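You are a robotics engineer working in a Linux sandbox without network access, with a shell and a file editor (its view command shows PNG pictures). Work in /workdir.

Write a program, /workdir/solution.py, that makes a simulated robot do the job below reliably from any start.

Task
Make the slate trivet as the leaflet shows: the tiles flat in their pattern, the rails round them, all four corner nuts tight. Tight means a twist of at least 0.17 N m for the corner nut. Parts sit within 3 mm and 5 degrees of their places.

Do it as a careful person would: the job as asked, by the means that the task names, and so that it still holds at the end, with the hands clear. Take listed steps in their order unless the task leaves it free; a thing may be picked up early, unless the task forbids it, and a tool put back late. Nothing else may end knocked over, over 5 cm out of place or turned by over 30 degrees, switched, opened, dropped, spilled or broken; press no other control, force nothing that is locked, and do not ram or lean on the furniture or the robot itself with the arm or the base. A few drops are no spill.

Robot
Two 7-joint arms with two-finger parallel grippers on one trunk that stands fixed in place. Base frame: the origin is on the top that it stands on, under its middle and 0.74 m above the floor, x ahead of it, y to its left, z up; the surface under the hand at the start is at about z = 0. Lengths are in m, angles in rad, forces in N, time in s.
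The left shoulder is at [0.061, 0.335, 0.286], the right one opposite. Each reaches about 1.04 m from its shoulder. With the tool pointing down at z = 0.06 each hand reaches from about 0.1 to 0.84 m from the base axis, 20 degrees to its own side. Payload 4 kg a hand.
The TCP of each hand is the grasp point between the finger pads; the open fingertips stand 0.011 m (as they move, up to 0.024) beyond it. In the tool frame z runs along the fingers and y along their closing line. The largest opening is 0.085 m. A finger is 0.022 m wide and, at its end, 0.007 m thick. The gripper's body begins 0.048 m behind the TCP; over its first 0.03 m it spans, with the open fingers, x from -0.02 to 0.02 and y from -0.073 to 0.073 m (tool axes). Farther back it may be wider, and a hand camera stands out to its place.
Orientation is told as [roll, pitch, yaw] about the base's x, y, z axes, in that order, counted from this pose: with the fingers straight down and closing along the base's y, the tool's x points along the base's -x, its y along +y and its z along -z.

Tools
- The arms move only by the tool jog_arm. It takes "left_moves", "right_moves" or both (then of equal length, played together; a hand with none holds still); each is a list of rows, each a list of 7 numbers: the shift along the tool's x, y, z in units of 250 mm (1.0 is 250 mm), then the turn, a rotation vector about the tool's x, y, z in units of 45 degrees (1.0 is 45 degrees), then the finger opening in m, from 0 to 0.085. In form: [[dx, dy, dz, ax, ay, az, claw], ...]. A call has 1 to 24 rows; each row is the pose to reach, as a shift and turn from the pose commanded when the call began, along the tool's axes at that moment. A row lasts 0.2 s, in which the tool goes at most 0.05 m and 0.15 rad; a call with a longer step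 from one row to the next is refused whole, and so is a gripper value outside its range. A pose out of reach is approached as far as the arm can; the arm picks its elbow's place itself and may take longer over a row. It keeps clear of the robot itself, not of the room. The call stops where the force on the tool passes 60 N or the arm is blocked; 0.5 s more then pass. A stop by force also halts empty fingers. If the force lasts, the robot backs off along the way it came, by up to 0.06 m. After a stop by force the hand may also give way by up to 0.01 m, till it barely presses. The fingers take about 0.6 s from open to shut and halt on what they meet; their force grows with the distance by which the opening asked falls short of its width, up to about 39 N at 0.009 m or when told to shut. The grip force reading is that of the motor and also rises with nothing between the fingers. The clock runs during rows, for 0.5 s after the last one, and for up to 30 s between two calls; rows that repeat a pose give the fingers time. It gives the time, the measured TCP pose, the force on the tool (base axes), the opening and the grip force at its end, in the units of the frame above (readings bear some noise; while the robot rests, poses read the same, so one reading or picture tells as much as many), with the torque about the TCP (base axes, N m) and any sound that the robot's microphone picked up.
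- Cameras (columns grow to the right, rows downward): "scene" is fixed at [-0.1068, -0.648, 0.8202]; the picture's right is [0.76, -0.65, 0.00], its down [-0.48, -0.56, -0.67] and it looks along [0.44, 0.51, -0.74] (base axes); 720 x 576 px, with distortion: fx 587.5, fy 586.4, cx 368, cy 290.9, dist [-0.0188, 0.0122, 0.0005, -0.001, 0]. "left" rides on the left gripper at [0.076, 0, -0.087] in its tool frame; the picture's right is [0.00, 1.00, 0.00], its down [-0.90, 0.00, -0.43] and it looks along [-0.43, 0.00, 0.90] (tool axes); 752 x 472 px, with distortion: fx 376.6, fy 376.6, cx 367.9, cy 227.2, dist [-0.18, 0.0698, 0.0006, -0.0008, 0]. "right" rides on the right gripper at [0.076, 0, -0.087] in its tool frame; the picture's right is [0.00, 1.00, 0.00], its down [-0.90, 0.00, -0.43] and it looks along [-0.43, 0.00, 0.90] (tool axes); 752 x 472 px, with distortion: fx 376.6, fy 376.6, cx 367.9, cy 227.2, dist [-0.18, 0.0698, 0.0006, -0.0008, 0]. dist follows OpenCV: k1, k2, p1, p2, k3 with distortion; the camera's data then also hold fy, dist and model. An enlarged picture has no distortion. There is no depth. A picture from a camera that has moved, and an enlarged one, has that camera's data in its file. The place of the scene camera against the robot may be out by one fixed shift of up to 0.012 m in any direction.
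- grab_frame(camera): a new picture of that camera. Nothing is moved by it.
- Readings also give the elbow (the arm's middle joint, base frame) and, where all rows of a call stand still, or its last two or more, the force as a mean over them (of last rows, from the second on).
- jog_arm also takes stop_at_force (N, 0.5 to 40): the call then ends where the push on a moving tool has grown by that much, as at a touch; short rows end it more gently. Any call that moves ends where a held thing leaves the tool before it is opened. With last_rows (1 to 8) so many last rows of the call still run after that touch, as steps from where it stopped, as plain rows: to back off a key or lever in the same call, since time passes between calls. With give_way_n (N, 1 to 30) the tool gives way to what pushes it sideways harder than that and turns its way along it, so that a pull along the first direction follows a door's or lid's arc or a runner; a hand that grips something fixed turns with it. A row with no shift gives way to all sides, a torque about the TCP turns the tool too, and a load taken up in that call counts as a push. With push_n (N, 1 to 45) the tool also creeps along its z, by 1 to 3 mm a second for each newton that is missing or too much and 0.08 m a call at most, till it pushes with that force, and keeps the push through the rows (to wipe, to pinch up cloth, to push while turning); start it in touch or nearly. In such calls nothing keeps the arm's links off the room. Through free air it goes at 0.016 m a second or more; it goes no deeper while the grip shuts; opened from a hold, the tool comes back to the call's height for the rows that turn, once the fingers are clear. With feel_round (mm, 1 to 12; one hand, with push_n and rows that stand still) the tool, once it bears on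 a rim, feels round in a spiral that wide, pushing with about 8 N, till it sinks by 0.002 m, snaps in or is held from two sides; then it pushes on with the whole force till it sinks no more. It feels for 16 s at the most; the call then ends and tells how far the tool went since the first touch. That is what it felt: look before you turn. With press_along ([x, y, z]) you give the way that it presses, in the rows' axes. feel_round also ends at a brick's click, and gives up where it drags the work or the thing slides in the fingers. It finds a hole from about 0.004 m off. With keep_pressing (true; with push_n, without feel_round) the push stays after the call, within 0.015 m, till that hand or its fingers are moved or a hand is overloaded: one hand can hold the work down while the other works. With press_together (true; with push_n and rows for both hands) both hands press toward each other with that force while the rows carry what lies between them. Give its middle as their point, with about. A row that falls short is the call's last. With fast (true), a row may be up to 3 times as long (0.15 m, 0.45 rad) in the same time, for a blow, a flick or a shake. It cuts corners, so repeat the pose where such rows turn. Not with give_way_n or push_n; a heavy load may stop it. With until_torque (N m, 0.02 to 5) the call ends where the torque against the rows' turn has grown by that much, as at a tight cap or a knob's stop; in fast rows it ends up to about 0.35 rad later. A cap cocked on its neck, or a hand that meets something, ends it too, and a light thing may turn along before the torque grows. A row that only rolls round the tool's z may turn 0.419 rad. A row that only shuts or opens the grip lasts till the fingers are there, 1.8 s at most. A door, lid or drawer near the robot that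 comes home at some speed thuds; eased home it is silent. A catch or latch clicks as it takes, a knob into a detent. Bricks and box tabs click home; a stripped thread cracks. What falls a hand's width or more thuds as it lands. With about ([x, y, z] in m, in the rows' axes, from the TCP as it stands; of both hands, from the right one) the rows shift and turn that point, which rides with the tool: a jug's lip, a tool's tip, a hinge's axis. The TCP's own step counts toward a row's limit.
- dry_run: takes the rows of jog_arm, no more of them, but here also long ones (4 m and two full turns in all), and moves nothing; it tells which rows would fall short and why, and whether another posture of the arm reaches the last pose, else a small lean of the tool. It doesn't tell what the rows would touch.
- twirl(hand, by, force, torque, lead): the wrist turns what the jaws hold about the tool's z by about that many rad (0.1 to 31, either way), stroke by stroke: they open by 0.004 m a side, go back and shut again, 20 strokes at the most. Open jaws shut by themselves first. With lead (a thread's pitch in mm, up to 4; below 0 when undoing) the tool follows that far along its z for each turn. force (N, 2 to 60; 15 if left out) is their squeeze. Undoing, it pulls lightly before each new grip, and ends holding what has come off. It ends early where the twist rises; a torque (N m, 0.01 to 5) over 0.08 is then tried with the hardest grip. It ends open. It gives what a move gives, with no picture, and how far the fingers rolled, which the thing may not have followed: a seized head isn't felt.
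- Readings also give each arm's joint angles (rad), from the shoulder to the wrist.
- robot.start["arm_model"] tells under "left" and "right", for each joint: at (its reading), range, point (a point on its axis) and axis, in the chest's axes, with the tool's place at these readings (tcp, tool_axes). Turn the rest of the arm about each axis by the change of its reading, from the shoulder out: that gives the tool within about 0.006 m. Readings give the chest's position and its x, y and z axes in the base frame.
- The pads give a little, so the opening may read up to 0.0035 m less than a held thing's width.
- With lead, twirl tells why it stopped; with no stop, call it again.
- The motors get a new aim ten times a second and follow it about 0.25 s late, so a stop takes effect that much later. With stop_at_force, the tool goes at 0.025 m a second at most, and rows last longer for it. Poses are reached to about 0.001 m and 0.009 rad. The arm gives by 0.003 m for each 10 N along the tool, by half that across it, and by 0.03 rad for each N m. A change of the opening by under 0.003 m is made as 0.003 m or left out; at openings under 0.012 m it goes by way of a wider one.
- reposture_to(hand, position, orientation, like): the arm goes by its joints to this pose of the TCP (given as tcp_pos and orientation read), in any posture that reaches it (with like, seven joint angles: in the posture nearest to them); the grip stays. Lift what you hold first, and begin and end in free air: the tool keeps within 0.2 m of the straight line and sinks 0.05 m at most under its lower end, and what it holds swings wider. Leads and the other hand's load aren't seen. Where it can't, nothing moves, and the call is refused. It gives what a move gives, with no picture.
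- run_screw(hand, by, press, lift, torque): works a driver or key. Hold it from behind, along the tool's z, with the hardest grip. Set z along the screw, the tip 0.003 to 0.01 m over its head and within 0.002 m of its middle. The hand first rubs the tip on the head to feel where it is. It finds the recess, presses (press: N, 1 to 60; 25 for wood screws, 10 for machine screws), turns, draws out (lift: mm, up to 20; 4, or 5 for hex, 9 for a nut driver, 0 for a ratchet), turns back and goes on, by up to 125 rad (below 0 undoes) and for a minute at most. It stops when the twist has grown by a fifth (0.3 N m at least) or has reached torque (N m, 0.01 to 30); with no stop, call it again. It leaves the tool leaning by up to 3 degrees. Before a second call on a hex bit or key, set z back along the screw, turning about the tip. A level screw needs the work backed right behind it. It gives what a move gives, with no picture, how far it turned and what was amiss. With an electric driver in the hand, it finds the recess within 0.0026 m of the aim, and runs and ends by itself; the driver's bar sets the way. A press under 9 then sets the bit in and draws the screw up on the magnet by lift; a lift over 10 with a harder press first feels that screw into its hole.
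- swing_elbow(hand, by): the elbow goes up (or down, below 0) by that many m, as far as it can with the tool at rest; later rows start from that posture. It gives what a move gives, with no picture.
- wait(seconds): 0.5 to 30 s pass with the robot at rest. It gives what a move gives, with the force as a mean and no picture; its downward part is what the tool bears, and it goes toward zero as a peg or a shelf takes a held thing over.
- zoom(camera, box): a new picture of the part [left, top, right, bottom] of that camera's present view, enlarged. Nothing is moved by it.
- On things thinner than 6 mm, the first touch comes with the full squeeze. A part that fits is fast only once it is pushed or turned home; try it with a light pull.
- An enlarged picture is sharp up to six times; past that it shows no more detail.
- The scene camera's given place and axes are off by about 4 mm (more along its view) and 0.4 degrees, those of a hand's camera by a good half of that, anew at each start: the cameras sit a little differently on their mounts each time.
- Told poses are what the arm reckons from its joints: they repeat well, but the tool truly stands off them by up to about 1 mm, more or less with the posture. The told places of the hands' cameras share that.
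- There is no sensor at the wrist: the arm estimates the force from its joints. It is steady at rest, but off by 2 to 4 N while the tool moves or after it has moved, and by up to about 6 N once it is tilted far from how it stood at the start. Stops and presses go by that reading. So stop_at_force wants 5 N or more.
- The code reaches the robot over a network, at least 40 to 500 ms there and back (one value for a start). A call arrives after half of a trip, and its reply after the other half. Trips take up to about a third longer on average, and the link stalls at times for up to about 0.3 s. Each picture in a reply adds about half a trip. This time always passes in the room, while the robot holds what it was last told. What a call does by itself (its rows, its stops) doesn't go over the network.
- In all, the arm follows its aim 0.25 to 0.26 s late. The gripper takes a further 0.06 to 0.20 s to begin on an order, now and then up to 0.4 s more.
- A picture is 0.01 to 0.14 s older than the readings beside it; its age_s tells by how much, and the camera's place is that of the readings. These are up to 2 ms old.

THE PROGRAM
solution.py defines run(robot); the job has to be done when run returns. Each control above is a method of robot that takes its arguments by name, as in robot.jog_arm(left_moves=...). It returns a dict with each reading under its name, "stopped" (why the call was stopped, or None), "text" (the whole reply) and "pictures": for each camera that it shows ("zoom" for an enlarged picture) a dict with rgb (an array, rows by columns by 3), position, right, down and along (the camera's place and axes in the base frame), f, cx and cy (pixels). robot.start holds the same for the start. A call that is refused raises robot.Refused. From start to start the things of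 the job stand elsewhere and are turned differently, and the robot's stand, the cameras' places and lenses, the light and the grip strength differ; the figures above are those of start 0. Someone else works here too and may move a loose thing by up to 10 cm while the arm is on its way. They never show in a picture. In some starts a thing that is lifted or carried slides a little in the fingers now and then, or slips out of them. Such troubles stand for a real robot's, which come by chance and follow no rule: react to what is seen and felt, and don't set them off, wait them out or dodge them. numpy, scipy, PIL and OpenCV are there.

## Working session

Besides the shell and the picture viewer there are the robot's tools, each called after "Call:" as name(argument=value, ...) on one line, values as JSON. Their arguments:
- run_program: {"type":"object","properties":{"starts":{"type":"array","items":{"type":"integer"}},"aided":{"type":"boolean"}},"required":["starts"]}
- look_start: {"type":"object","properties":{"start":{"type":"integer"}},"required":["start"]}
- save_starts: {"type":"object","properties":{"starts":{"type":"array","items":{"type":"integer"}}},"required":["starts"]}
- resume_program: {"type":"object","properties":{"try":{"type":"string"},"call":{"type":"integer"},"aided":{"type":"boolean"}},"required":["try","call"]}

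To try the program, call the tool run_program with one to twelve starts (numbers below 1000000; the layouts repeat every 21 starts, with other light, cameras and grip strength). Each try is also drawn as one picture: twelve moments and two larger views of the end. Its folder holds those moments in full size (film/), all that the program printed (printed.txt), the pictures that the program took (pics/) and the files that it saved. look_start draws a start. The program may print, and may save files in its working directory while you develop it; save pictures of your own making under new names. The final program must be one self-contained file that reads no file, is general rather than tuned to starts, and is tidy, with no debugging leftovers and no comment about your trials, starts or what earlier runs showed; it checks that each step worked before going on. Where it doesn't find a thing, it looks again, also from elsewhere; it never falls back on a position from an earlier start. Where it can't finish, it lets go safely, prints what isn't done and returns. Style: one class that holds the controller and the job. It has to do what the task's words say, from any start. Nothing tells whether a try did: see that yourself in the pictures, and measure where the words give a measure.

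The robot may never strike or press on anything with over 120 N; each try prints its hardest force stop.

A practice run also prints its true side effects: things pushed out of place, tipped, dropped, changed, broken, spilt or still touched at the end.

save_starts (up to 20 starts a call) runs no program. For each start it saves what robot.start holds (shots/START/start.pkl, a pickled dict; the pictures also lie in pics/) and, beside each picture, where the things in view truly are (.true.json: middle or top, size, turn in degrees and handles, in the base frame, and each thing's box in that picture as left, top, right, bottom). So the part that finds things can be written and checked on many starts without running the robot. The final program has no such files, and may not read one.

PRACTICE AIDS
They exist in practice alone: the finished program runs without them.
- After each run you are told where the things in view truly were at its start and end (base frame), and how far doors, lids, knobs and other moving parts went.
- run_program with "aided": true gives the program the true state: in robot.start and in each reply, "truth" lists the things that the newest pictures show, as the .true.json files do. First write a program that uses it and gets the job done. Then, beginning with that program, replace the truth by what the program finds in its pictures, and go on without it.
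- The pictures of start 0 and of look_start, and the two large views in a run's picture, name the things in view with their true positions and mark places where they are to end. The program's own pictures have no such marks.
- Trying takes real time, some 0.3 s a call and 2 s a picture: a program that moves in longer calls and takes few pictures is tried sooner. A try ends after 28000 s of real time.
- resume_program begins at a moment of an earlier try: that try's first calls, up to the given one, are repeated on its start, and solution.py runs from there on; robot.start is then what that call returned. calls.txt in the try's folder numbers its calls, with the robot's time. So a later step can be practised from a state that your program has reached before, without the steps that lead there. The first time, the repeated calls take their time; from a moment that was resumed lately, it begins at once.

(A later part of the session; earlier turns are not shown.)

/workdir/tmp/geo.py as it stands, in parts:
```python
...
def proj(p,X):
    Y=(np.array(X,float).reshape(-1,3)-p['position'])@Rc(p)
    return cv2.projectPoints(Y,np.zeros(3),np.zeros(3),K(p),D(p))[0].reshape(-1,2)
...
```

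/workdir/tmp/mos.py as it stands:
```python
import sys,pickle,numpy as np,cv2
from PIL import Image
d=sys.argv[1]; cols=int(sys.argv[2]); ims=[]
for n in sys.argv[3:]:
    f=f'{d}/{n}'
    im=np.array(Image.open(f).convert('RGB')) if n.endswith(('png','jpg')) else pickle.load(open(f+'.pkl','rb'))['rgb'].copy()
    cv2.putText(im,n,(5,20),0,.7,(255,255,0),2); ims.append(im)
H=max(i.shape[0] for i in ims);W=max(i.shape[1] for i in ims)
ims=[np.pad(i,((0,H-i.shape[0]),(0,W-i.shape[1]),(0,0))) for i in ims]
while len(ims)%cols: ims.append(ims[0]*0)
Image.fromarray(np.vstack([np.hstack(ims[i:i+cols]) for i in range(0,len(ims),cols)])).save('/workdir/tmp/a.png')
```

Call:
run_program(starts=[1])

```text
start 1: the program ran to its end; ended at 80 s after 48 calls; force stops 0; side effects: none; picture: runs/008_start1/film.png
truly, at the start (base frame, m): trivet board middle [0.445, -0.001, 0.025], turned -93.0 degrees; long rail middle [0.132, -0.043, 0.008], turned 107.0 degrees; short rail middle [0.458, 0.197, 0.008], turned 4.0 degrees; long rail middle [0.251, -0.008, 0.008], turned -103.0 degrees; short rail middle [0.44, -0.193, 0.008], turned 2.0 degrees; orange square tile middle [0.566, 0.316, 0.006], turned 34.0 degrees; orange square tile middle [0.574, -0.269, 0.006], turned 38.0 degrees; green square tile middle [0.208, -0.466, 0.006], turned 180.0 degrees; green square tile middle [0.68, 0.398, 0.006], turned -173.0 degrees; beige corner tile middle [0.391, 0.307, 0.006], turned -93.0 degrees; beige corner tile middle [0.408, -0.263, 0.006], turned -100.0 degrees; beige corner tile middle [0.528, -0.388, 0.006], turned 157.0 degrees; beige corner tile middle [0.271, 0.343, 0.006], turned -114.0 degrees; black end tile middle [0.171, -0.318,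 0.006], turned -11.0 degrees; grey end tile middle [0.206, 0.229, 0.006], turned -155.0 degrees; grey end tile middle [0.459, 0.511, 0.006], turned -56.0 degrees
truly, at the end (base frame, m): trivet board middle [0.445, -0.001, 0.025], turned -93.0 degrees; long rail middle [0.132, -0.043, 0.008], turned 107.0 degrees; short rail middle [0.458, 0.197, 0.008], turned 4.0 degrees; long rail middle [0.251, -0.008, 0.008], turned -103.0 degrees; short rail middle [0.44, -0.193, 0.008], turned 2.0 degrees; orange square tile middle [0.566, 0.316, 0.006], turned 34.0 degrees; orange square tile middle [0.574, -0.269, 0.006], turned 38.0 degrees; green square tile middle [0.208, -0.466, 0.006], turned 180.0 degrees; green square tile middle [0.68, 0.398, 0.006], turned -173.0 degrees; beige corner tile middle [0.391, 0.307, 0.006], turned -93.0 degrees; beige corner tile middle [0.408, -0.263, 0.006], turned -100.0 degrees; beige corner tile middle [0.528, -0.388, 0.006], turned 157.0 degrees; beige corner tile middle [0.271, 0.343, 0.006], turned -114.0 degrees; black end tile middle [0.171, -0.318, 0.006], turned -11.0 degrees; grey end tile middle [0.206, 0.229, 0.006], turned -155.0 degrees; grey end tile middle [0.459, 0.511, 0.006], turned -56.0 degrees
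ine, as far along as the tool got
  more t 70.4 [0.4402, 0.0498, 0.0411] [ 0.2 -0.1  1.9] [-1.4 -3.7 -0. ] F [-0.8, 1.5, 4.6] T [-0.47, -0.11, -0.01] open 0.0483 0.3 q [0.417, 0.764, -0.333, 1.745, 0.361, 0.693, 0.995] 
board t 71.9 [0.4392, 0.0505, 0.0539] [-0.8  0.5 -0.1] [-1.4 -9.1  1. ] F [0.1, 1.9, -0.5] T [-0.37, 0.15, -0.02] open 0.0256 0.0 q [0.414, 0.735, -0.34, 1.752, 0.358, 0.709, 0.995] 
  RESYNC stopped in row 8 (left hand): the force on the tool changed by as much as was asked; the commanded pose now lies on the row's line, as far along as the tool got [-0.4  0.4 17.1] [-1.4 -9.1  1. ] ["left joints allow a turn about the tool's z of: [2.618, -5.236]", "stopped in row 8 (left hand): the force on the tool changed by as much as was asked; the commanded pose now lies on the row's line, as far along as the tool got"]
  touch 0.026 t 74.1 [0.4396, 0.0504, 0.0441] [0. 0. 0.] [0. 0. 0.] F [1.0, 2.1, 0.2] T [-0.44, 0.33, 0.03] open 0.0259 0.1 q [0.419, 0.754, -0.333, 1.756, 0.367, 0.686, 0.988] stopped in row 8 (left hand): the force on the tool changed by as much as was asked; the commanded pose now lies on the row's line, as far along as the tool got
  more t 74.8 [0.4398, 0.0503, 0.044] [ 0.2 -0.1  1.9] [ 0.  0. -0.] F [0.7, 2.3, 4.1] T [-0.4, 0.4, 0.01] open 0.0259 0.1 q [0.419, 0.754, -0.332, 1.756, 0.367, 0.686, 0.988] 
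board t 75.8 [0.44, 0.0502, 0.0537] [ 0.   0.2 -0.3] [1.1 2.8 2. ] F [0.7, 1.5, 0.5] T [-0.3, 0.23, -0.16] open 0.0141 0.0 q [0.408, 0.744, -0.347, 1.735, 0.353, 0.73, 1.002] 
  RESYNC stopped in row 8 (left hand): the force on the tool changed by as much as was asked; the commanded pose now lies on the row's line, as far along as the tool got [ 0.4 -0.2 17.3] [1.4 3.7 1. ] ["left joints allow a turn about the tool's z of: [2.618, -5.236]", "stopped in row 8 (left hand): the force on the tool changed by as much as was asked; the commanded pose now lies on the row's line, as far along as the tool got"]
  touch 0.014 t 78.0 [0.4404, 0.0498, 0.0443] [0. 0. 0.] [0. 0. 0.] F [0.6, 0.8, 3.4] T [-0.23, 0.38, -0.1] open 0.0141 0.1 q [0.414, 0.761, -0.34, 1.74, 0.361, 0.707, 0.995] stopped in row 8 (left hand): the force on the tool changed by as much as was asked; the commanded pose now lies on the row's line, as far along as the tool got
  more t 78.7 [0.4407, 0.0496, 0.0442] [ 0.3 -0.2  1.9] [-0.7 -1.9  0. ] F [0.7, 1.2, 4.3] T [-0.28, 0.45, -0.11] open 0.0141 0.1 q [0.414, 0.761, -0.339, 1.74, 0.361, 0.705, 0.995] 
56.42231559753418
```

```bash
cd /workdir; d=$(ls -d runs/*/ | tail -1); cat ${d}printed.txt | sed 's/ q \[[^]]*\]//' | cut -c1-250 | head -32; python3 tmp/mos.py $d 2 s85 s85z s48z s26z t26 t26z
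```

```text
repo left [ 0.6334  0.202   0.      2.0118  0.      0.9276 -2.2043] 1.1102230246251565e-16 [0.649, 0.202, 0.019, 2.011, -0.005, 0.93, -2.197] 14.8
repo right [-0.2427  0.4656  0.      2.3898 -1.2027  1.1868 -0.3   ] 5.919472702591745e-17 [-0.262, 0.468, -0.021, 2.393, -1.206, 1.178, -0.298] 23.4
table t 40.6 [0.3305, 0.1303, 0.0318] [ 0.5  0.3 -0.2] [-1.1  2.6  1. ] F [1.5, 1.1, 1.1] T [-0.2, 0.45, 0.1] open 0.0848 0.1 
  RESYNC stopped in row 4 (left hand): the force on the tool changed by as much as was asked; the commanded pose now lies on the row's line, as far along as the tool got [ 0.2  0.3 25.6] [-2.5 -6.5  2. ] ["left joints allow a turn about the tool's z 
  touch 0.085 t 42.0 [0.3302, 0.1303, 0.0306] [0. 0. 0.] [0. 0. 0.] F [0.7, 0.2, 2.4] T [-0.3, 0.33, -0.04] open 0.0851 0.2 stopped in row 4 (left hand): the force on the tool changed by as much as was asked; the commanded pose now lies on the row's 
  more t 42.7 [0.331, 0.1297, 0.0302] [ 0.8 -0.6  1.6] [1.4 3.7 2. ] F [1.5, 1.9, 4.9] T [-0.29, 0.11, 0.08] open 0.0856 0.9 
  RESYNC None [ 5.3 -2.4  4.6] [ -6.5 -16.8   1. ] ["left joints allow a turn about the tool's z of: [2.967, -5.585]"]
table t 43.7 [0.3353, 0.1276, 0.0366] [0. 0. 0.] [0. 0. 0.] F [7.0, 2.9, 10.0] T [-0.57, -0.06, -0.05] open 0.0669 5.0 
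  RESYNC stopped in row 3 (left hand): the force on the tool changed by as much as was asked; the commanded pose now lies on the row's line, as far along as the tool got [ 4.9 -2.3 31.8] [-2.9 -7.5 -2. ] ["left joints allow a turn about the tool's z 
  touch 0.064 t 45.0 [0.3349, 0.1277, 0.0368] [0. 0. 0.] [0. 0. 0.] F [1.1, 1.4, 3.9] T [-0.28, 0.17, 0.04] open 0.0648 0.5 stopped in row 3 (left hand): the force on the tool changed by as much as was asked; the commanded pose now lies on the row's 
  more t 45.7 [0.3356, 0.1274, 0.0363] [ 0.7 -0.3  1.5] [-1.4 -3.7  2. ] F [1.4, 2.4, 5.6] T [-0.31, 0.16, 0.0] open 0.0653 1.5 
  RESYNC None [ 6.3 -3.1  7.8] [-12.  -25.4   1. ] ["left joints allow a turn about the tool's z of: [2.967, -5.585]"]
table t 47.2 [0.3363, 0.1269, 0.0398] [0. 0. 0.] [0. 0. 0.] F [5.8, 1.3, 19.2] T [-0.43, -0.42, -0.03] open 0.0512 6.4 
  RESYNC stopped in row 3 (left hand): the force on the tool changed by as much as was asked; the commanded pose now lies on the row's line, as far along as the tool got [ 6.2 -3.  35.3] [-2.2 -5.6  0. ] ["left joints allow a turn about the tool's z 
  touch 0.048 t 48.4 [0.3362, 0.127, 0.0403] [0. 0. 0.] [0. 0. 0.] F [0.0, 2.1, 4.0] T [-0.29, -0.04, -0.06] open 0.0488 0.3 stopped in row 3 (left hand): the force on the tool changed by as much as was asked; the commanded pose now lies on the row's
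  more t 49.2 [0.3367, 0.1268, 0.0399] [ 0.5 -0.2  1.6] [-1.1 -2.8  0. ] F [-0.1, 2.1, 6.4] T [-0.29, -0.19, -0.04] open 0.0488 1.3 
  RESYNC None [ 8.  -5.  11.1] [-13.4 -34.5   3. ] ["left joints allow a turn about the tool's z of: [2.967, -5.585]"]
table t 50.2 [0.338, 0.125, 0.0431] [0. 0. 0.] [0. 0. 0.] F [7.9, 0.2, 22.7] T [-0.44, -0.31, -0.16] open 0.0288 5.3 
  RESYNC stopped in row 1 (left hand): the force on the tool changed by as much as was asked; the commanded pose now lies on the row's line, as far along as the tool got [ 8.1 -4.9 38.3] [-0.4 -0.9 -1. ] ["left joints allow a turn about the tool's z 
  touch 0.026 t 50.9 [0.3381, 0.1251, 0.0433] [0. 0. 0.] [0. 0. 0.] F [-1.0, 1.7, 0.7] T [-0.38, 0.02, -0.18] open 0.0259 0.1 stopped in row 1 (left hand): the force on the tool changed by as much as was asked; the commanded pose now lies on the row'
  more t 51.7 [0.3383, 0.125, 0.0433] [ 0.2 -0.1  2. ] [ 0.  0. -0.] F [-2.1, 2.0, 4.8] T [-0.37, -0.06, -0.13] open 0.0259 0.4 
  RESYNC None [ 9.9 -5.8 11.5] [-13.7 -35.4   2. ] ["left joints allow a turn about the tool's z of: [2.967, -5.585]"]
table t 52.6 [0.3399, 0.1242, 0.0435] [0. 0. 0.] [0. 0. 0.] F [7.4, 0.3, 22.6] T [-0.53, -0.99, -0.17] open 0.0168 6.7 
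  RESYNC stopped in row 3 (left hand): the force on the tool changed by as much as was asked; the commanded pose now lies on the row's line, as far along as the tool got [ 9.6 -5.8 38.4] [ 1.2 -8.  -2. ] ["left joints allow a turn about the tool's z 
  touch 0.014 t 53.8 [0.3396, 0.1242, 0.0434] [0. 0. 0.] [0. 0. 0.] F [-1.8, 2.6, 1.0] T [-0.54, -0.08, -0.02] open 0.0243 0.0 stopped in row 3 (left hand): the force on the tool changed by as much as was asked; the commanded pose now lies on the row
  more t 54.6 [0.3402, 0.124, 0.0436] [ 0.6 -0.2  2.2] [ 0.9 -0.4 -0. ] F [-2.7, 3.6, 4.8] T [-0.57, -0.17, 0.01] open 0.0141 0.0 
board t 57.1 [0.4403, 0.0502, 0.0539] [ 0.3  0.2 -0.1] [-3.9  3.7  1. ] F [-0.9, 2.8, 0.4] T [-0.54, 0.14, -0.13] open 0.0851 0.0 
  RESYNC stopped in row 14 (left hand): the force on the tool changed by as much as was asked; the commanded pose now lies on the row's line, as far along as the tool got [0.4 0.3 3.8] [-4.7  1.8  1. ] ["left joints allow a turn about the tool's z of
  touch 0.085 t 60.7 [0.4404, 0.0503, 0.0308] [0. 0. 0.] [0. 0. 0.] F [1.2, 3.5, 0.5] T [-0.66, 0.4, 0.0] open 0.0851 0.0 stopped in row 14 (left hand): the force on the tool changed by as much as was asked; the commanded pose now lies on the row's l
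  more t 61.4 [0.4404, 0.0503, 0.0308] [0. 0. 2.] [-0.  0.  2.] F [0.1, 4.1, 4.4] T [-0.58, 0.38, 0.02] open 0.0851 0.3 
board t 62.4 [0.4392, 0.0503, 0.0544] [-0.8  0.3  0.4] [-3.7  1.4  3. ] F [-0.1, -0.3, -1.8] T [-0.11, 0.15, -0.16] open 0.064 0.1 
  RESYNC stopped in row 10 (left hand): the force on the tool changed by as much as was asked; the commanded pose now lies on the row's line, as far along as the tool got [ 0.  -0.2 10.9] [-1.9  0.7  1. ] ["left joints allow a turn about the tool's z
```

View /workdir/tmp/a.png

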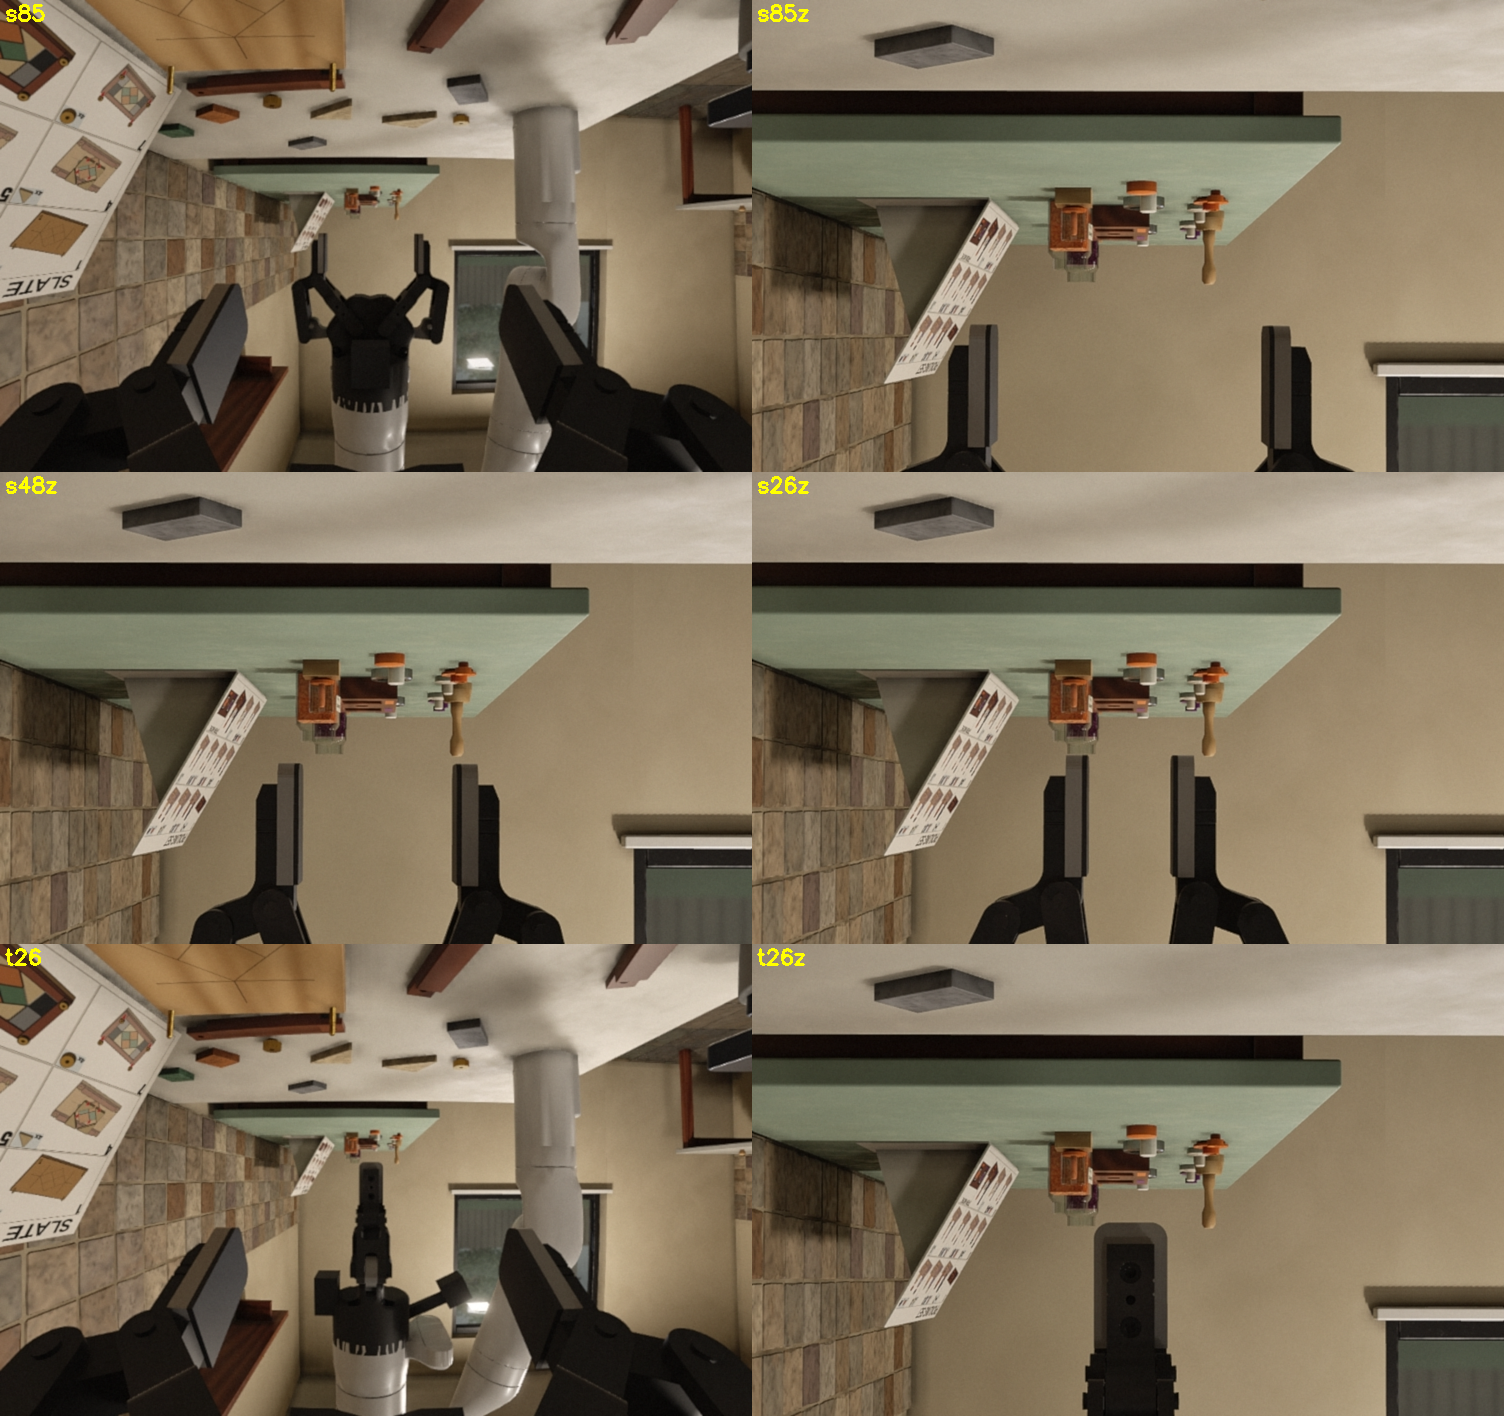

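```bash
cd /workdir; grep -E "touch" runs/008_start1/printed.txt | grep -v RESYNC | cut -c1-70 | tail -5; mkdir -p src
cat > src/a_head.py <<'E'
"""Assemble the slate trivet of the leaflet with two arms and their hand cameras."""
import itertools
from types import SimpleNamespace as Item

import cv2
import numpy as np
from scipy import ndimage
from scipy.optimize import least_squares
from scipy.spatial.transform import Rotation

HANDS = ("left", "right")
TURN = 2 * np.pi

# The kit (m). Board axes: x along its length, origin in the middle of its top.
BOARD_LENGTH, BOARD_WIDTH, BOARD_HEIGHT = 0.276, 0.192, 0.020
FIELD_X, FIELD_Y = 0.112, 0.070
STUD_X, STUD_Y, STUD_HEIGHT, STUD_RADIUS = 0.125, 0.083, 0.029, 0.003
TILE_HEIGHT, TILE_INSET = 0.012, 0.0007
RAIL_WIDTH, RAIL_HEIGHT, LAP_LENGTH, HOLE_RADIUS = 0.026, 0.016, 0.0275, 0.0037
NUT_RADIUS, NUT_HEIGHT = 0.013, 0.012
PAGE_WIDTH, PAGE_HEIGHT, PAGE_LEAN = 0.430, 0.312, 0.51

# The robot (m, rad).
WIDE_OPEN = 0.085
UPPER_ARM, FOREARM, HAND_LENGTH = 0.4208, 0.3143, 0.310
TOOL_DOWN = np.diag([-1.0, 1.0, -1.0, 1.0])


# ---------------------------------------------------------------- poses

def pose(x=0.0, y=0.0, z=0.0, yaw=0.0):
    c, s = np.cos(yaw), np.sin(yaw)
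    return np.array([[c, -s, 0, x], [s, c, 0, y], [0, 0, 1, z], [0, 0, 0, 1.0]])


def screw(six):
    """The pose with this shift and rotation vector."""
    out = np.eye(4)
    out[:3, :3] = Rotation.from_rotvec(six[3:]).as_matrix()
    out[:3, 3] = six[:3]
    return out


def unscrew(frame):
    return np.r_[frame[:3, 3], Rotation.from_matrix(frame[:3, :3]).as_rotvec()]


def inverse(frame):
    out = np.eye(4)
    out[:3, :3] = frame[:3, :3].T
    out[:3, 3] = -frame[:3, :3].T @ frame[:3, 3]
    return out


def carry(frame, points):
    return np.asarray(points) @ frame[:3, :3].T + frame[:3, 3]


def heading(frame):
    return np.arctan2(frame[1, 0], frame[0, 0])


def wrap(angle, period=TURN):
    return (angle + period / 2) % period - period / 2


def unit(vectors):
    return vectors / np.maximum(np.linalg.norm(vectors, axis=-1, keepdims=True), 1e-12)


def levelled(frame, z=None):
    return pose(frame[0, 3], frame[1, 3], frame[2, 3] if z is None else z, heading(frame))


def raised(frame, by):
    return pose(z=by) @ frame


def slope(frame):
    """Angle between a frame's z axis and the vertical line."""
    return np.arccos(min(1.0, abs(frame[2, 2])))


# ---------------------------------------------------------------- shapes

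def rectangle(x0, x1, y0, y1):
    return np.array([[x0, y0], [x1, y0], [x1, y1], [x0, y1]], float)


def circle(x, y, radius, corners):
    angles = np.arange(corners) * TURN / corners
    return np.c_[x + radius * np.cos(angles), y + radius * np.sin(angles)]


def prism(outline, bottom, top):
    """A convex solid over a counter-clockwise outline, with its bounding planes."""
    along = unit(np.roll(outline, -1, 0) - outline)
    outward = np.c_[along[:, 1], -along[:, 0], np.zeros(len(along))]
    normals = np.vstack([outward, [0, 0, 1], [0, 0, -1]])
    offsets = np.r_[(outward[:, :2] * outline).sum(1), top, -bottom]
    corners = np.vstack([np.c_[outline, np.full(len(outline), z)] for z in (bottom, top)])
    return Item(outline=outline, bottom=bottom, top=top, normals=normals, offsets=offsets, corners=corners)


def placed(solid, frame):
    normals = solid.normals @ frame[:3, :3].T
    return Item(normals=normals, offsets=solid.offsets + normals @ frame[:3, 3], corners=carry(frame, solid.corners))


def outside(solid, points):
    """How far points are outside a convex solid at least (below 0 inside)."""
    return (points @ solid.normals.T - solid.offsets).max(-1)


def hides(solid, points, eye, grow=0.0):
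    """Which lines of sight from the points to the eye pass through the solid."""
    near = points @ solid.normals.T - solid.offsets - grow
    far = solid.normals @ eye - solid.offsets - grow
    crossing = near / np.where(np.abs(near - far) < 1e-12, 1e-12, near - far)
    enter = np.where((near > 0) & (far <= 0), crossing, 0).max(1)
    leave = np.where((near <= 0) & (far > 0), crossing, 1).min(1)
    return (enter < leave) & ~((near > 0) & (far > 0)).any(1)


def strokes(a, b, spacing, face, other, role, trim=0.0012):
    """Short pieces of the edge a-b between two faces: middle, direction, half length, normals, role."""
    a, b = np.array(a, float), np.array(b, float)
    length = np.linalg.norm(b - a)
    trim = min(trim, 0.15 * length)
    count = max(1, int(round((length - 2 * trim) / spacing)))
    half = (length - 2 * trim) / count / 2
    along = (b - a) / length
    return [np.r_[a + along * (trim + (2 * k + 1) * half), along, half, face, other, role] for k in range(count)]


EDGE, LINE, RIM = 0, 1, 2
UP, DOWN = np.array([0, 0, 1.0]), np.array([0, 0, -1.0])


def shape(solids, spacing, extra=(), uprights=True):
    """Solids together with the pieces of their edges that lie on the outside."""
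    rows = []
    for solid in solids:
        count = len(solid.outline)
        own = []
        for k in range(count):
            a, b, side = solid.outline[k], solid.outline[(k + 1) % count], solid.normals[k]
            own += strokes([*a, solid.top], [*b, solid.top], spacing, UP, side, EDGE)
            own += strokes([*a, solid.bottom], [*b, solid.bottom], spacing, DOWN, side, EDGE)
            if uprights:
                own += strokes([*b, solid.bottom], [*b, solid.top], 0.02, solid.normals[(k + 1) % count], side, EDGE)
        rows += [row for row in own if all(outside(other, row[:3]) > 1e-5 for other in solids if other is not solid)]
    corners = np.vstack([solid.corners for solid in solids]) if solids else np.zeros((0, 3))
    return Item(solids=solids, edges=np.array(rows + list(extra)), corners=corners)


def rim(x, y, z, radius):
    ring = circle(x, y, radius / np.cos(np.pi / 12), 12)
    return [row for a, b in zip(ring, np.roll(ring, -1, 0)) for row in strokes([*a, z], [*b, z], 1, UP, UP, RIM, 0.0003)]


def rail_shape(length, lap_on_top):
    half, side, middle = length / 2, RAIL_WIDTH / 2, length / 2 - LAP_LENGTH
    low, high = (0, RAIL_HEIGHT / 2), (RAIL_HEIGHT / 2, RAIL_HEIGHT)
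    whole, inner = rectangle(-half, half, -side, side), rectangle(-middle, middle, -side, side)
    solids = [prism(inner if lap_on_top else whole, *low), prism(whole if lap_on_top else inner, *high)]
    top = RAIL_HEIGHT if lap_on_top else RAIL_HEIGHT / 2
    return shape(solids, 0.007, rim(half - side, 0, top, HOLE_RADIUS) + rim(side - half, 0, top, HOLE_RADIUS))


def board_shape():
    a, h = FIELD_Y, FIELD_Y / 2
    lines = [((a, 0), (h, h)), ((h, h), (0, a)), ((0, a), (-h, h)), ((-h, h), (-a, 0)), ((0, 0), (h, h)),
             ((0, 0), (-h, h)), ((a, 0), (a, a)), ((a, 0), (a, -a)), ((a, 0), (FIELD_X, 0))]
    marks = [row for sign in (1, -1) for p, q in np.array(lines) * sign
             for row in strokes([*p, 0], [*q, 0], 0.007, UP, UP, LINE, 0.004)]
    slab = prism(rectangle(-BOARD_LENGTH / 2, BOARD_LENGTH / 2, -BOARD_WIDTH / 2, BOARD_WIDTH / 2), -BOARD_HEIGHT, 0)
    return shape([slab], 0.010, marks)


SQUARE_HALF = FIELD_Y / np.sqrt(8) - TILE_INSET
END_HALF_X, END_HALF_Y = (FIELD_X - FIELD_Y) / 2 - TILE_INSET, FIELD_Y / 2 - TILE_INSET
CORNER_LEG, CORNER_CLIP = FIELD_Y - TILE_INSET * (2 + np.sqrt(2)), 0.004
CORNER_MIDDLE = CORNER_LEG / 3
CORNER_OUTLINE = np.array([[CORNER_CLIP, 0], [CORNER_LEG - CORNER_CLIP, 0], [CORNER_LEG - CORNER_CLIP, CORNER_CLIP],
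                           [CORNER_CLIP, CORNER_LEG - CORNER_CLIP], [0, CORNER_LEG - CORNER_CLIP],
                           [0, CORNER_CLIP]]) - CORNER_MIDDLE
SQUARE = shape([prism(rectangle(-SQUARE_HALF, SQUARE_HALF, -SQUARE_HALF, SQUARE_HALF), 0, TILE_HEIGHT)], 0.006)
END = shape([prism(rectangle(-END_HALF_X, END_HALF_X, -END_HALF_Y, END_HALF_Y), 0, TILE_HEIGHT)], 0.006)
CORNER = shape([prism(CORNER_OUTLINE, 0, TILE_HEIGHT)], 0.006)
NUT = shape([prism(circle(0, 0, NUT_RADIUS, 24), 0, NUT_HEIGHT)], 1, rim(0, 0, NUT_HEIGHT, 0.0034), uprights=False)
BOARD = board_shape()
STUDS = [prism(circle(x, y, STUD_RADIUS, 8), 0, STUD_HEIGHT) for x in (STUD_X, -STUD_X) for y in (STUD_Y, -STUD_Y)]

# Each kind of part: its shape, how many there are, and the turn after which it looks the same.
KINDS = {
    "long rail": Item(shape=rail_shape(BOARD_LENGTH, False), count=2, period=np.pi),
    "short rail": Item(shape=rail_shape(BOARD_WIDTH, True), count=2, period=np.pi),
    "orange tile": Item(shape=SQUARE, count=2, period=np.pi / 2),
    "green tile": Item(shape=SQUARE, count=2, period=np.pi / 2),
    "beige tile": Item(shape=CORNER, count=4, period=TURN),
    "grey tile": Item(shape=END, count=2, period=np.pi),
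    "black tile": Item(shape=END, count=2, period=np.pi),
    "nut": Item(shape=NUT, count=4, period=0.0),
}


def tip_length(opening):
    """How far the fingertips stand beyond the TCP: they swing on links."""
    return 0.0243 - 0.0574 * (1 - np.sqrt(1 - (opening / 0.1148 - 0.1) ** 2))


def finger_solids(opening):
    """Pad and holder of each finger, in tool axes."""
    tip, solids = tip_length(opening), []
    for sign in (1, -1):
        for half, inner, outer, front in ((0.011, 0, 0.007, tip), (0.0072, 0.007, 0.0132, tip - 0.006)):
            y0, y1 = sorted((sign * (opening / 2 + inner), sign * (opening / 2 + outer)))
            solids.append(prism(rectangle(-half, half, y0, y1), tip - 0.038, front))
    return solids


E
cat > src/b_vision.py <<'E'
# ---------------------------------------------------------------- pictures

def make_view(picture, frame=None):
    """A picture with its camera; frame overrides the camera's told place."""
    if frame is None:
        frame = np.eye(4)
        axes = np.array([picture["right"], picture["down"], picture["along"]], float).T
        frame[:3, :3] = Rotation.from_matrix(axes).as_matrix()
        frame[:3, 3] = picture["position"]
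    rgb = np.asarray(picture["rgb"], np.float32)
    logs = np.log(rgb + 12)
    tones = np.dstack([logs.mean(2), 1.6 * (logs[..., 0] - logs[..., 2]), 2.2 * (logs[..., 0] - logs[..., 1])])
    return Item(rgb=rgb, tones=tones, frame=frame, blocked=np.zeros(rgb.shape[:2], np.uint8),
                focal=np.array([picture["f"], picture.get("fy", picture["f"])], float),
                centre=np.array([picture["cx"], picture["cy"]], float),
                dist=np.array(picture.get("dist", np.zeros(5)), float))


def project(view, points):
    """Pixels of points given in the base frame; what is behind the camera lands far outside."""
    local = (points - view.frame[:3, 3]) @ view.frame[:3, :3]
    depth = np.maximum(local[..., 2], 1e-3)
    x, y = np.clip(local[..., 0] / depth, -4, 4), np.clip(local[..., 1] / depth, -4, 4)
    k1, k2, p1, p2, k3 = view.dist
    rr = x * x + y * y
    held = np.minimum(rr, 2.2)
    radial = 1 + held * (k1 + held * (k2 + held * k3))
    bent = np.stack([x * radial + 2 * p1 * x * y + p2 * (rr + 2 * x * x),
                     y * radial + p1 * (rr + 2 * y * y) + 2 * p2 * x * y], -1)
    return np.where(local[..., 2:] > 1e-3, bent * view.focal + view.centre, -1e4)


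def on_level(view, pixels, z):
    """Where the rays through these pixels meet the level z."""
    matrix = np.array([[view.focal[0], 0, view.centre[0]], [0, view.focal[1], view.centre[1]], [0, 0, 1]])
    flat = cv2.undistortPointsIter(np.asarray(pixels, float).reshape(-1, 1, 2), matrix, view.dist, None, None,
                                   (3, 30, 1e-8)).reshape(-1, 2)
    rays = np.c_[flat, np.ones(len(flat))] @ view.frame[:3, :3].T
    return view.frame[:3, 3] + rays * ((z - view.frame[2, 3]) / np.minimum(rays[:, 2], -1e-3))[:, None]


def in_sight(view, pixels, border=4):
    height, width = view.blocked.shape
    x, y = pixels[..., 0], pixels[..., 1]
    inside = (x >= border) & (x < width - border) & (y >= border) & (y < height - border)
    return inside & (view.blocked[np.clip(y, 0, height - 1).astype(int), np.clip(x, 0, width - 1).astype(int)] == 0)


def sample(image, pixels):
    grid = pixels.reshape(pixels.shape[0], -1, 2).astype(np.float32)
    values = cv2.remap(image, grid, None, cv2.INTER_LINEAR, borderMode=cv2.BORDER_REPLICATE)
    return values.reshape(*pixels.shape[:-1], *image.shape[2:])


def block_out(view, corners, grow=0):
    """Mark the convex hull of these points as hidden."""
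    ahead = (corners - view.frame[:3, 3]) @ view.frame[:3, 2] > 0.01
    if ahead.sum() >= 3:
        hull = cv2.convexHull(project(view, corners[ahead]).round().astype(np.int32))
        cv2.fillConvexPoly(view.blocked, hull, 1)
        if grow:
            cv2.polylines(view.blocked, [hull], True, 1, 2 * grow)


def block_fingers(view, tool, opening):
    grow = int(round(view.focal[0] / 110))
    for solid in finger_solids(opening):
        block_out(view, carry(tool, solid.corners), grow)
    root = tip_length(opening) - 0.036
    for sign in (1, -1):
        links = [(opening / 2 - 0.002, root), (opening / 2 + 0.030, root - 0.002), (0.074, -0.05), (0.0, -0.05)]
        block_out(view, carry(tool, [(x, sign * y, z) for y, z in links for x in (-0.018, 0.018)]), grow)


def visible_edges(view, model, frame, blockers):
    """The pieces of a model's edges that the camera sees, and which of them form its outline."""
    eye = carry(inverse(frame), view.frame[:3, 3])
    edges = model.edges
    sight = unit(eye - edges[:, :3])
    first, second = (sight * edges[:, 7:10]).sum(1), (sight * edges[:, 10:13]).sum(1)
    outline = (first > 0) != (second > 0)
    keep = outline | (np.minimum(first, second) > 0.12)
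    keep &= np.abs((sight * edges[:, 3:6]).sum(1)) < 0.9
    for solid in model.solids:
        keep &= ~hides(solid, edges[:, :3], eye, -1e-4)
    for sign in (-1, 1):
        ends = carry(frame, edges[:, :3] + sign * edges[:, 3:6] * edges[:, 6:7])
        keep &= in_sight(view, project(view, ends))
        for solid in blockers:
            keep &= ~hides(solid, ends, view.frame[:3, 3], 0.0004)
    return edges[keep], (outline | (edges[:, 13] != EDGE))[keep]


STEP = 0.5


def edge_responses(view, edges, frame, reach):
    """For each piece of edge: its pixel, its normal, and the contrast found across it at each offset."""
    spread = np.linspace(-1, 1, 9)[None, :, None]
    pixels = project(view, carry(frame, edges[:, None, :3] + spread * (edges[:, 3:6] * edges[:, 6:7])[:, None]))
    along = unit(pixels[:, -1] - pixels[:, 0])
    normals = np.c_[-along[:, 1], along[:, 0]]
    pad = 6
    count = int(np.ceil(reach / STEP))
    offsets = np.arange(-count - pad, count + pad + 1) * STEP
    spots = pixels[:, None] + offsets[None, :, None, None] * normals[:, None, None]
    profile = sample(view.tones, spots).mean(2)
    steps = np.linalg.norm(ndimage.gaussian_filter1d(profile, 1.5, axis=1, order=1), axis=2) * 6
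    lines = ndimage.gaussian_filter1d(profile[..., 0], 2.0, axis=1, order=2) * 25
    response = np.where(edges[:, 13:] == LINE, np.maximum(lines, 0), steps)
    response *= in_sight(view, spots[:, :, 4], 1)
    return pixels[:, 4], normals, offsets[pad:-pad], response[:, pad:-pad]


FLAT, SLIDE, FREE = (1, 1, 0, 0, 0, 1), (1, 1, 1, 0, 0, 1), (1, 1, 1, 1, 1, 1)


def fit(view, model, frame, slack, blockers=(), spread=None):
    """Fit a model to the edges of a picture.

    slack gives, for each shift and turn in the model's own axes, how far the guess may be out.
    The result holds the pose, the share of the outline that was found, and the pose's uncertainty.
    """
    slack = np.maximum(np.array(slack, float), 1e-7)
    start, size = frame, np.linalg.norm(model.edges[:, :3], axis=1).max()
    scale = view.focal[0] / np.linalg.norm(frame[:3, 3] - view.frame[:3, 3])
    finest = max(0.7, 0.00025 * scale)
    width = max(finest, scale * (spread or max(slack[:3].max(), 0.6 * size * slack[3:].max())))
    result = Item(frame=frame, share=0.0, seen=0, doubt=slack, contrast=0.0)
    while True:
        edges, outline = visible_edges(view, model, frame, blockers)
        if outline.sum() < 4:
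            return result
        pixels, normals, offsets, response = edge_responses(view, edges, frame, 2.5 * width + 1)
        nudges = [project(view, carry(frame @ screw(1e-5 * axis), edges[:, :3])) for axis in np.eye(6)]
        jacobian = np.stack([((nudged - pixels) * normals).sum(1) / 1e-5 for nudged in nudges], 1)
        peaks = np.zeros_like(response)
        middle = response[:, 1:-1]
        peaks[:, 1:-1] = np.where((middle >= response[:, :-2]) & (middle > response[:, 2:]), middle, 0)
        drift, change, index = unscrew(inverse(start) @ frame), np.zeros(6), np.arange(len(edges))
        for narrowing in (1.0, 0.8, 0.6, 0.6):
            window = max(finest, width * narrowing)
            expected = jacobian @ change
            nearness = np.exp(-0.5 * ((offsets - expected[:, None]) / window) ** 2)
            best = np.clip((peaks / (peaks + 0.25) * nearness).argmax(1), 1, len(offsets) - 2)
            before, strength, after = (response[index, best + k] for k in (-1, 0, 1))
            curve = np.minimum(before - 2 * strength + after, -1e-6)
            found = offsets[best] + STEP * np.clip(0.5 * (before - after) / curve, -1, 1)
            trust = np.where(outline, 1.0, 0.25) * strength ** 2 / (strength ** 2 + 0.08 ** 2)
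            trust *= peaks[index, best] > 0
            for _ in range(3):
                weight = trust / (1 + ((found - jacobian @ change) / (0.6 * window)) ** 2) ** 2 / finest ** 2
                normal = jacobian.T @ (weight[:, None] * jacobian) + np.diag(1 / slack ** 2)
                change = np.linalg.solve(normal, jacobian.T @ (weight * found) - drift / slack ** 2)
        frame = frame @ screw(change)
        if width <= finest:
            good = (np.abs(found - jacobian @ change) < 1.4 * finest) & (strength > 0.06) & (trust > 0)
            return Item(frame=frame, share=good[outline].mean(), seen=int(outline.sum()), edges=edges, good=good,
                        doubt=np.sqrt(np.diag(np.linalg.inv(normal))), outline=outline, normals=normals,
                        pixels=pixels + normals * found[:, None], contrast=np.median(strength[outline]))
        width = max(finest, width * 0.5)


E
cat > tmp/dev.py <<'E'
import sys,pickle,json,time,glob,os
from PIL import Image
for f in sorted(glob.glob('/workdir/src/[a-c]_*.py')): exec(compile(open(f).read(),f,'exec'))
np.set_printoptions(precision=4,suppress=True,linewidth=200)
def ld(run,n): return pickle.load(open(f'/workdir/runs/{run}/{n}.pkl','rb'))
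def tool_of(d,h):
    T=np.eye(4);T[:3,:3]=Rotation.from_euler('xyz',d[h+'_orientation']).as_matrix();T=T@TOOL_DOWN;T[:3,3]=d[h+'_tcp_pos'];return T
MOUNT0=np.eye(4);MOUNT0[:3,:3]=Rotation.from_matrix(np.array([[0,1,0],[-.9026,0,-.4305],[-.4305,0,.9026]]).T).as_matrix();MOUNT0[:3,3]=[.076,0,-.087]
def hview(p,mount=MOUNT0,h=None):
    h=h or p.get('hand','left');T=tool_of(p['state'],h);v=make_view(p,T@mount);block_fingers(v,T,p['state'][h+'_opening']);v.tool=T;return v
def draw(view,fits,k=2,crop=None):
    im=view.rgb.copy();im[view.blocked>0]=im[view.blocked>0]*.7+[0,0,70]
    im=cv2.resize(im.clip(0,255).astype(np.uint8),None,fx=k,fy=k,interpolation=cv2.INTER_CUBIC)
    for r in fits:
        if not hasattr(r,'edges'): continue
        for e,g,o in zip(r.edges,r.good,r.outline):
            a,b=(project(view,carry(r.frame,[e[:3]-e[3:6]*e[6]*.6,e[:3]+e[3:6]*e[6]*.6]))+.5)*k-.5
            cv2.line(im,tuple((a*16).round().astype(int)),tuple((b*16).round().astype(int)),((0,255,0) if o else (0,200,255)) if g else (255,0,0),1,cv2.LINE_AA,4)
    if crop is not None: im=im[crop[1]*k:crop[3]*k,crop[0]*k:crop[2]*k]
    return im
def sheet(ims,cols,name='/workdir/tmp/a.png'):
    H=max(i.shape[0] for i in ims);W=max(i.shape[1] for i in ims)
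    ims=[np.pad(i,((0,H-i.shape[0]),(0,W-i.shape[1]),(0,0))) for i in ims]
    while len(ims)%cols: ims.append(ims[0]*0)
    Image.fromarray(np.vstack([np.hstack(ims[i:i+cols]) for i in range(0,len(ims),cols)])).save(name)
def show(T): 
    s=unscrew(T);return '[%.1f %.1f %.1f | %.2f %.2f %.2f]'%(*(s[:3]*1000),*np.degrees(Rotation.from_matrix(T[:3,:3]).as_euler('xyz')))
def tpose(t):
    T=pose(*t['centre'][:2],t['foot_top_z'][0],np.radians(t['yaw']))
    if 'board' in t['name']: return raised(T,BOARD_HEIGHT)
    if 'beige' in t['name']: c=CORNER_MIDDLE-(CORNER_LEG-CORNER_CLIP)/2;return T@pose(c,c)
    return T
def tkind(t):
    w=t['name'].split();return t['name'] if 'rail' in t['name'] else 'nut' if 'nut' in w else w[0]+' '+w[-1]
E
cat > tmp/t1.py <<'E'
exec(open('tmp/dev.py').read())
MARKS=Item(edges=BOARD.edges[BOARD.edges[:,13]==LINE],solids=[])
def calib(views,fits,B):
    def f(x):
        out=[]
        for v,r in zip(views,fits):
            v.frame=v.tool@MOUNT0@screw(x[:6]);Bx=B@pose(x[6],x[7],0,x[8]);X=carry(Bx,r.edges[r.good,:3])
            out.append(((project(v,X)-r.pixels[r.good])*r.normals[r.good]).sum(1)*np.linalg.norm(X-v.frame[:3,3],axis=1)/v.focal[0]*1000)
        return np.concatenate(out)
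    r=least_squares(f,np.zeros(9),x_scale=.001);print(r.x*1000,np.std(r.fun));return MOUNT0@screw(r.x[:6]),B@pose(r.x[6],r.x[7],0,r.x[8])
B=pose(.445,-.001,.02,np.radians(-93));M={}
for h,ks in(('left',range(10)),('right',range(10,20))):
    V=[hview(ld('007_start1',f'c{k}')) for k in ks];t=time.time()
    F=[fit(v,MARKS,B,[.005,.005,.005,.02,.02,.02]) for v in V];print(time.time()-t,[round(f.share,2) for f in F])
    M[h],Bf=calib(V,F,B);print(show(Bf))
pickle.dump(M,open('tmp/mount1.pkl','wb'))
ims=[]
for n in ('t','n','f50','f0'):
    p=ld('004_start1',n);v=hview(p,M['left']);R=[]
    for t in p['truth']+[dict(name='nut',centre=[.467,.268],yaw=0,foot_top_z=[0])]:
        m=BOARD if 'board' in t['name'] else KINDS[tkind(t)].shape
        r=fit(v,m,tpose(t),[.002,.002,.002,0,0,.02]);R.append(r)
        if r.seen: print(n,t['name'],show(inverse(tpose(t))@r.frame),round(r.share,2),r.seen,round(r.contrast,2),r.doubt*1000)
    ims.append(draw(v,R,1))
sheet(ims,2)
E
python3 tmp/t1.py
```

```text
  touch 0.085 t 60.7 [0.4404, 0.0503, 0.0308] [0. 0. 0.] [0. 0. 0.] F 
  touch 0.064 t 65.0 [0.44, 0.0498, 0.0379] [0. 0. 0.] [0. 0. 0.] F [-
  touch 0.048 t 69.6 [0.44, 0.0499, 0.0412] [0. 0. 0.] [0. 0. 0.] F [-
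  touch 0.026 t 74.1 [0.4396, 0.0504, 0.0441] [0. 0. 0.] [0. 0. 0.] F 
  touch 0.014 t 78.0 [0.4404, 0.0498, 0.0443] [0. 0. 0.] [0. 0. 0.] F 
0.27840185165405273 [np.float64(1.0), np.float64(1.0), np.float64(1.0), np.float64(1.0), np.float64(1.0), np.float64(1.0), np.float64(1.0), np.float64(1.0), np.float64(1.0), np.float64(1.0)]
[-0.0488 -2.4461  3.7452 -1.1198 -1.707   2.043  -0.4742  0.0487  0.625 ] 0.1751439370288505
[445.1 -0.5 20.0 | 0.00 0.00 -92.96]
0.23479652404785156 [np.float64(1.0), np.float64(1.0), np.float64(1.0), np.float64(1.0), np.float64(1.0), np.float64(1.0), np.float64(1.0), np.float64(1.0), np.float64(1.0), np.float64(1.0)]
[-1.545  -0.2919  0.7647 -4.1118 -2.3769 -3.7742 -0.4781  0.1242 -0.6168] 0.1446342624115777
[445.1 -0.5 20.0 | 0.00 0.00 -93.04]
t trivet board [-0.6 -0.0 -0.7 | 0.00 -0.00 -0.12] 1.0 9 0.38 [1.504  2.     1.3289 0.0001 0.0001 6.7047]
t short rail [-0.3 -0.4 -2.5 | 0.00 -0.00 0.05] 0.72 43 1.37 [0.2322 0.8511 0.8006 0.0001 0.0001 3.5642]
t orange square tile [-0.0 0.4 -0.3 | 0.00 0.00 -0.16] 1.0 10 1.12 [ 1.4289  0.8631  1.1646  0.0001  0.0001 14.0876]
t beige corner tile [-1.7 2.1 -5.7 | -0.00 -0.00 -0.42] 0.92 37 0.45 [0.0998 0.1596 0.3652 0.0001 0.0001 2.9312]
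t grey end tile [-1.2 -0.3 0.0 | -0.00 0.00 -0.22] 1.0 14 0.76 [0.6635 1.4699 1.1401 0.0001 0.0001 5.692 ]
t nut [-0.6 -2.9 0.2 | -0.00 -0.00 0.00] 0.64 36 1.72 [ 1.1909  0.439   1.0911  0.0001  0.0001 20.    ]
n trivet board [1.7 -1.9 -0.5 | -0.00 -0.00 -0.02] 0.95 21 1.09 [0.9029 1.2033 1.3416 0.0001 0.0001 2.5002]
n short rail [0.7 -0.1 -3.0 | -0.00 0.00 -0.33] 0.98 55 1.25 [0.4172 0.1704 0.4914 0.0001 0.0001 1.2952]
n orange square tile [0.3 0.7 -0.7 | 0.00 0.00 -0.18] 0.95 20 1.82 [0.5624 0.1508 0.6267 0.0001 0.0001 7.4654]
n beige corner tile [0.3 -0.8 -0.1 | -0.00 -0.00 -0.03] 1.0 5 0.36 [ 1.1319  0.3843  1.6606  0.0001  0.0001 17.8318]
n nut [-0.3 -1.9 -3.5 | 0.00 -0.00 0.00] 0.83 36 1.44 [ 0.2418  0.1993  0.8188  0.0001  0.0001 20.    ]
f50 trivet board [1.8 -1.9 -0.5 | 0.00 -0.00 -0.09] 0.95 21 1.11 [0.9057 1.2016 1.342  0.0001 0.0001 2.5328]
f50 short rail [0.9 -0.1 -3.2 | -0.00 -0.00 -0.31] 1.0 37 0.83 [0.5802 0.1718 0.5125 0.0001 0.0001 1.5959]
f50 orange square tile [-0.0 0.5 0.1 | 0.00 0.00 -0.18] 1.0 8 1.78 [ 1.2913  0.2823  1.5061  0.0001  0.0001 13.9592]
f50 beige corner tile [0.3 -0.6 -0.1 | 0.00 -0.00 -0.01] 1.0 5 0.36 [ 1.1051  0.3767  1.6562  0.0001  0.0001 17.6383]
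f50 nut [-0.1 -1.8 -3.6 | 0.00 -0.00 0.00] 0.89 36 1.46 [ 0.2192  0.1826  0.7861  0.0001  0.0001 20.    ]
f0 trivet board [1.7 -1.9 -0.5 | 0.00 -0.00 -0.10] 0.95 21 1.13 [0.9054 1.2017 1.3414 0.0001 0.0001 2.5579]
f0 short rail [1.0 -0.1 -3.1 | -0.00 -0.00 -0.39] 1.0 49 1.22 [0.4302 0.1721 0.5041 0.0001 0.0001 1.3222]
f0 orange square tile [-0.1 0.4 0.1 | 0.00 0.00 -0.33] 1.0 17 1.97 [1.2731 0.1955 1.5012 0.0001 0.0001 6.533 ]
f0 beige corner tile [-0.2 -0.7 0.2 | 0.00 -0.00 0.04] 0.8 5 0.36 [ 1.1271  0.4452  1.6807  0.0001  0.0001 18.1339]
f0 nut [-0.1 -1.9 -3.6 | 0.00 -0.00 0.00] 0.72 36 1.44 [ 0.2276  0.1868  0.7825  0.0001  0.0001 20.    ]
```

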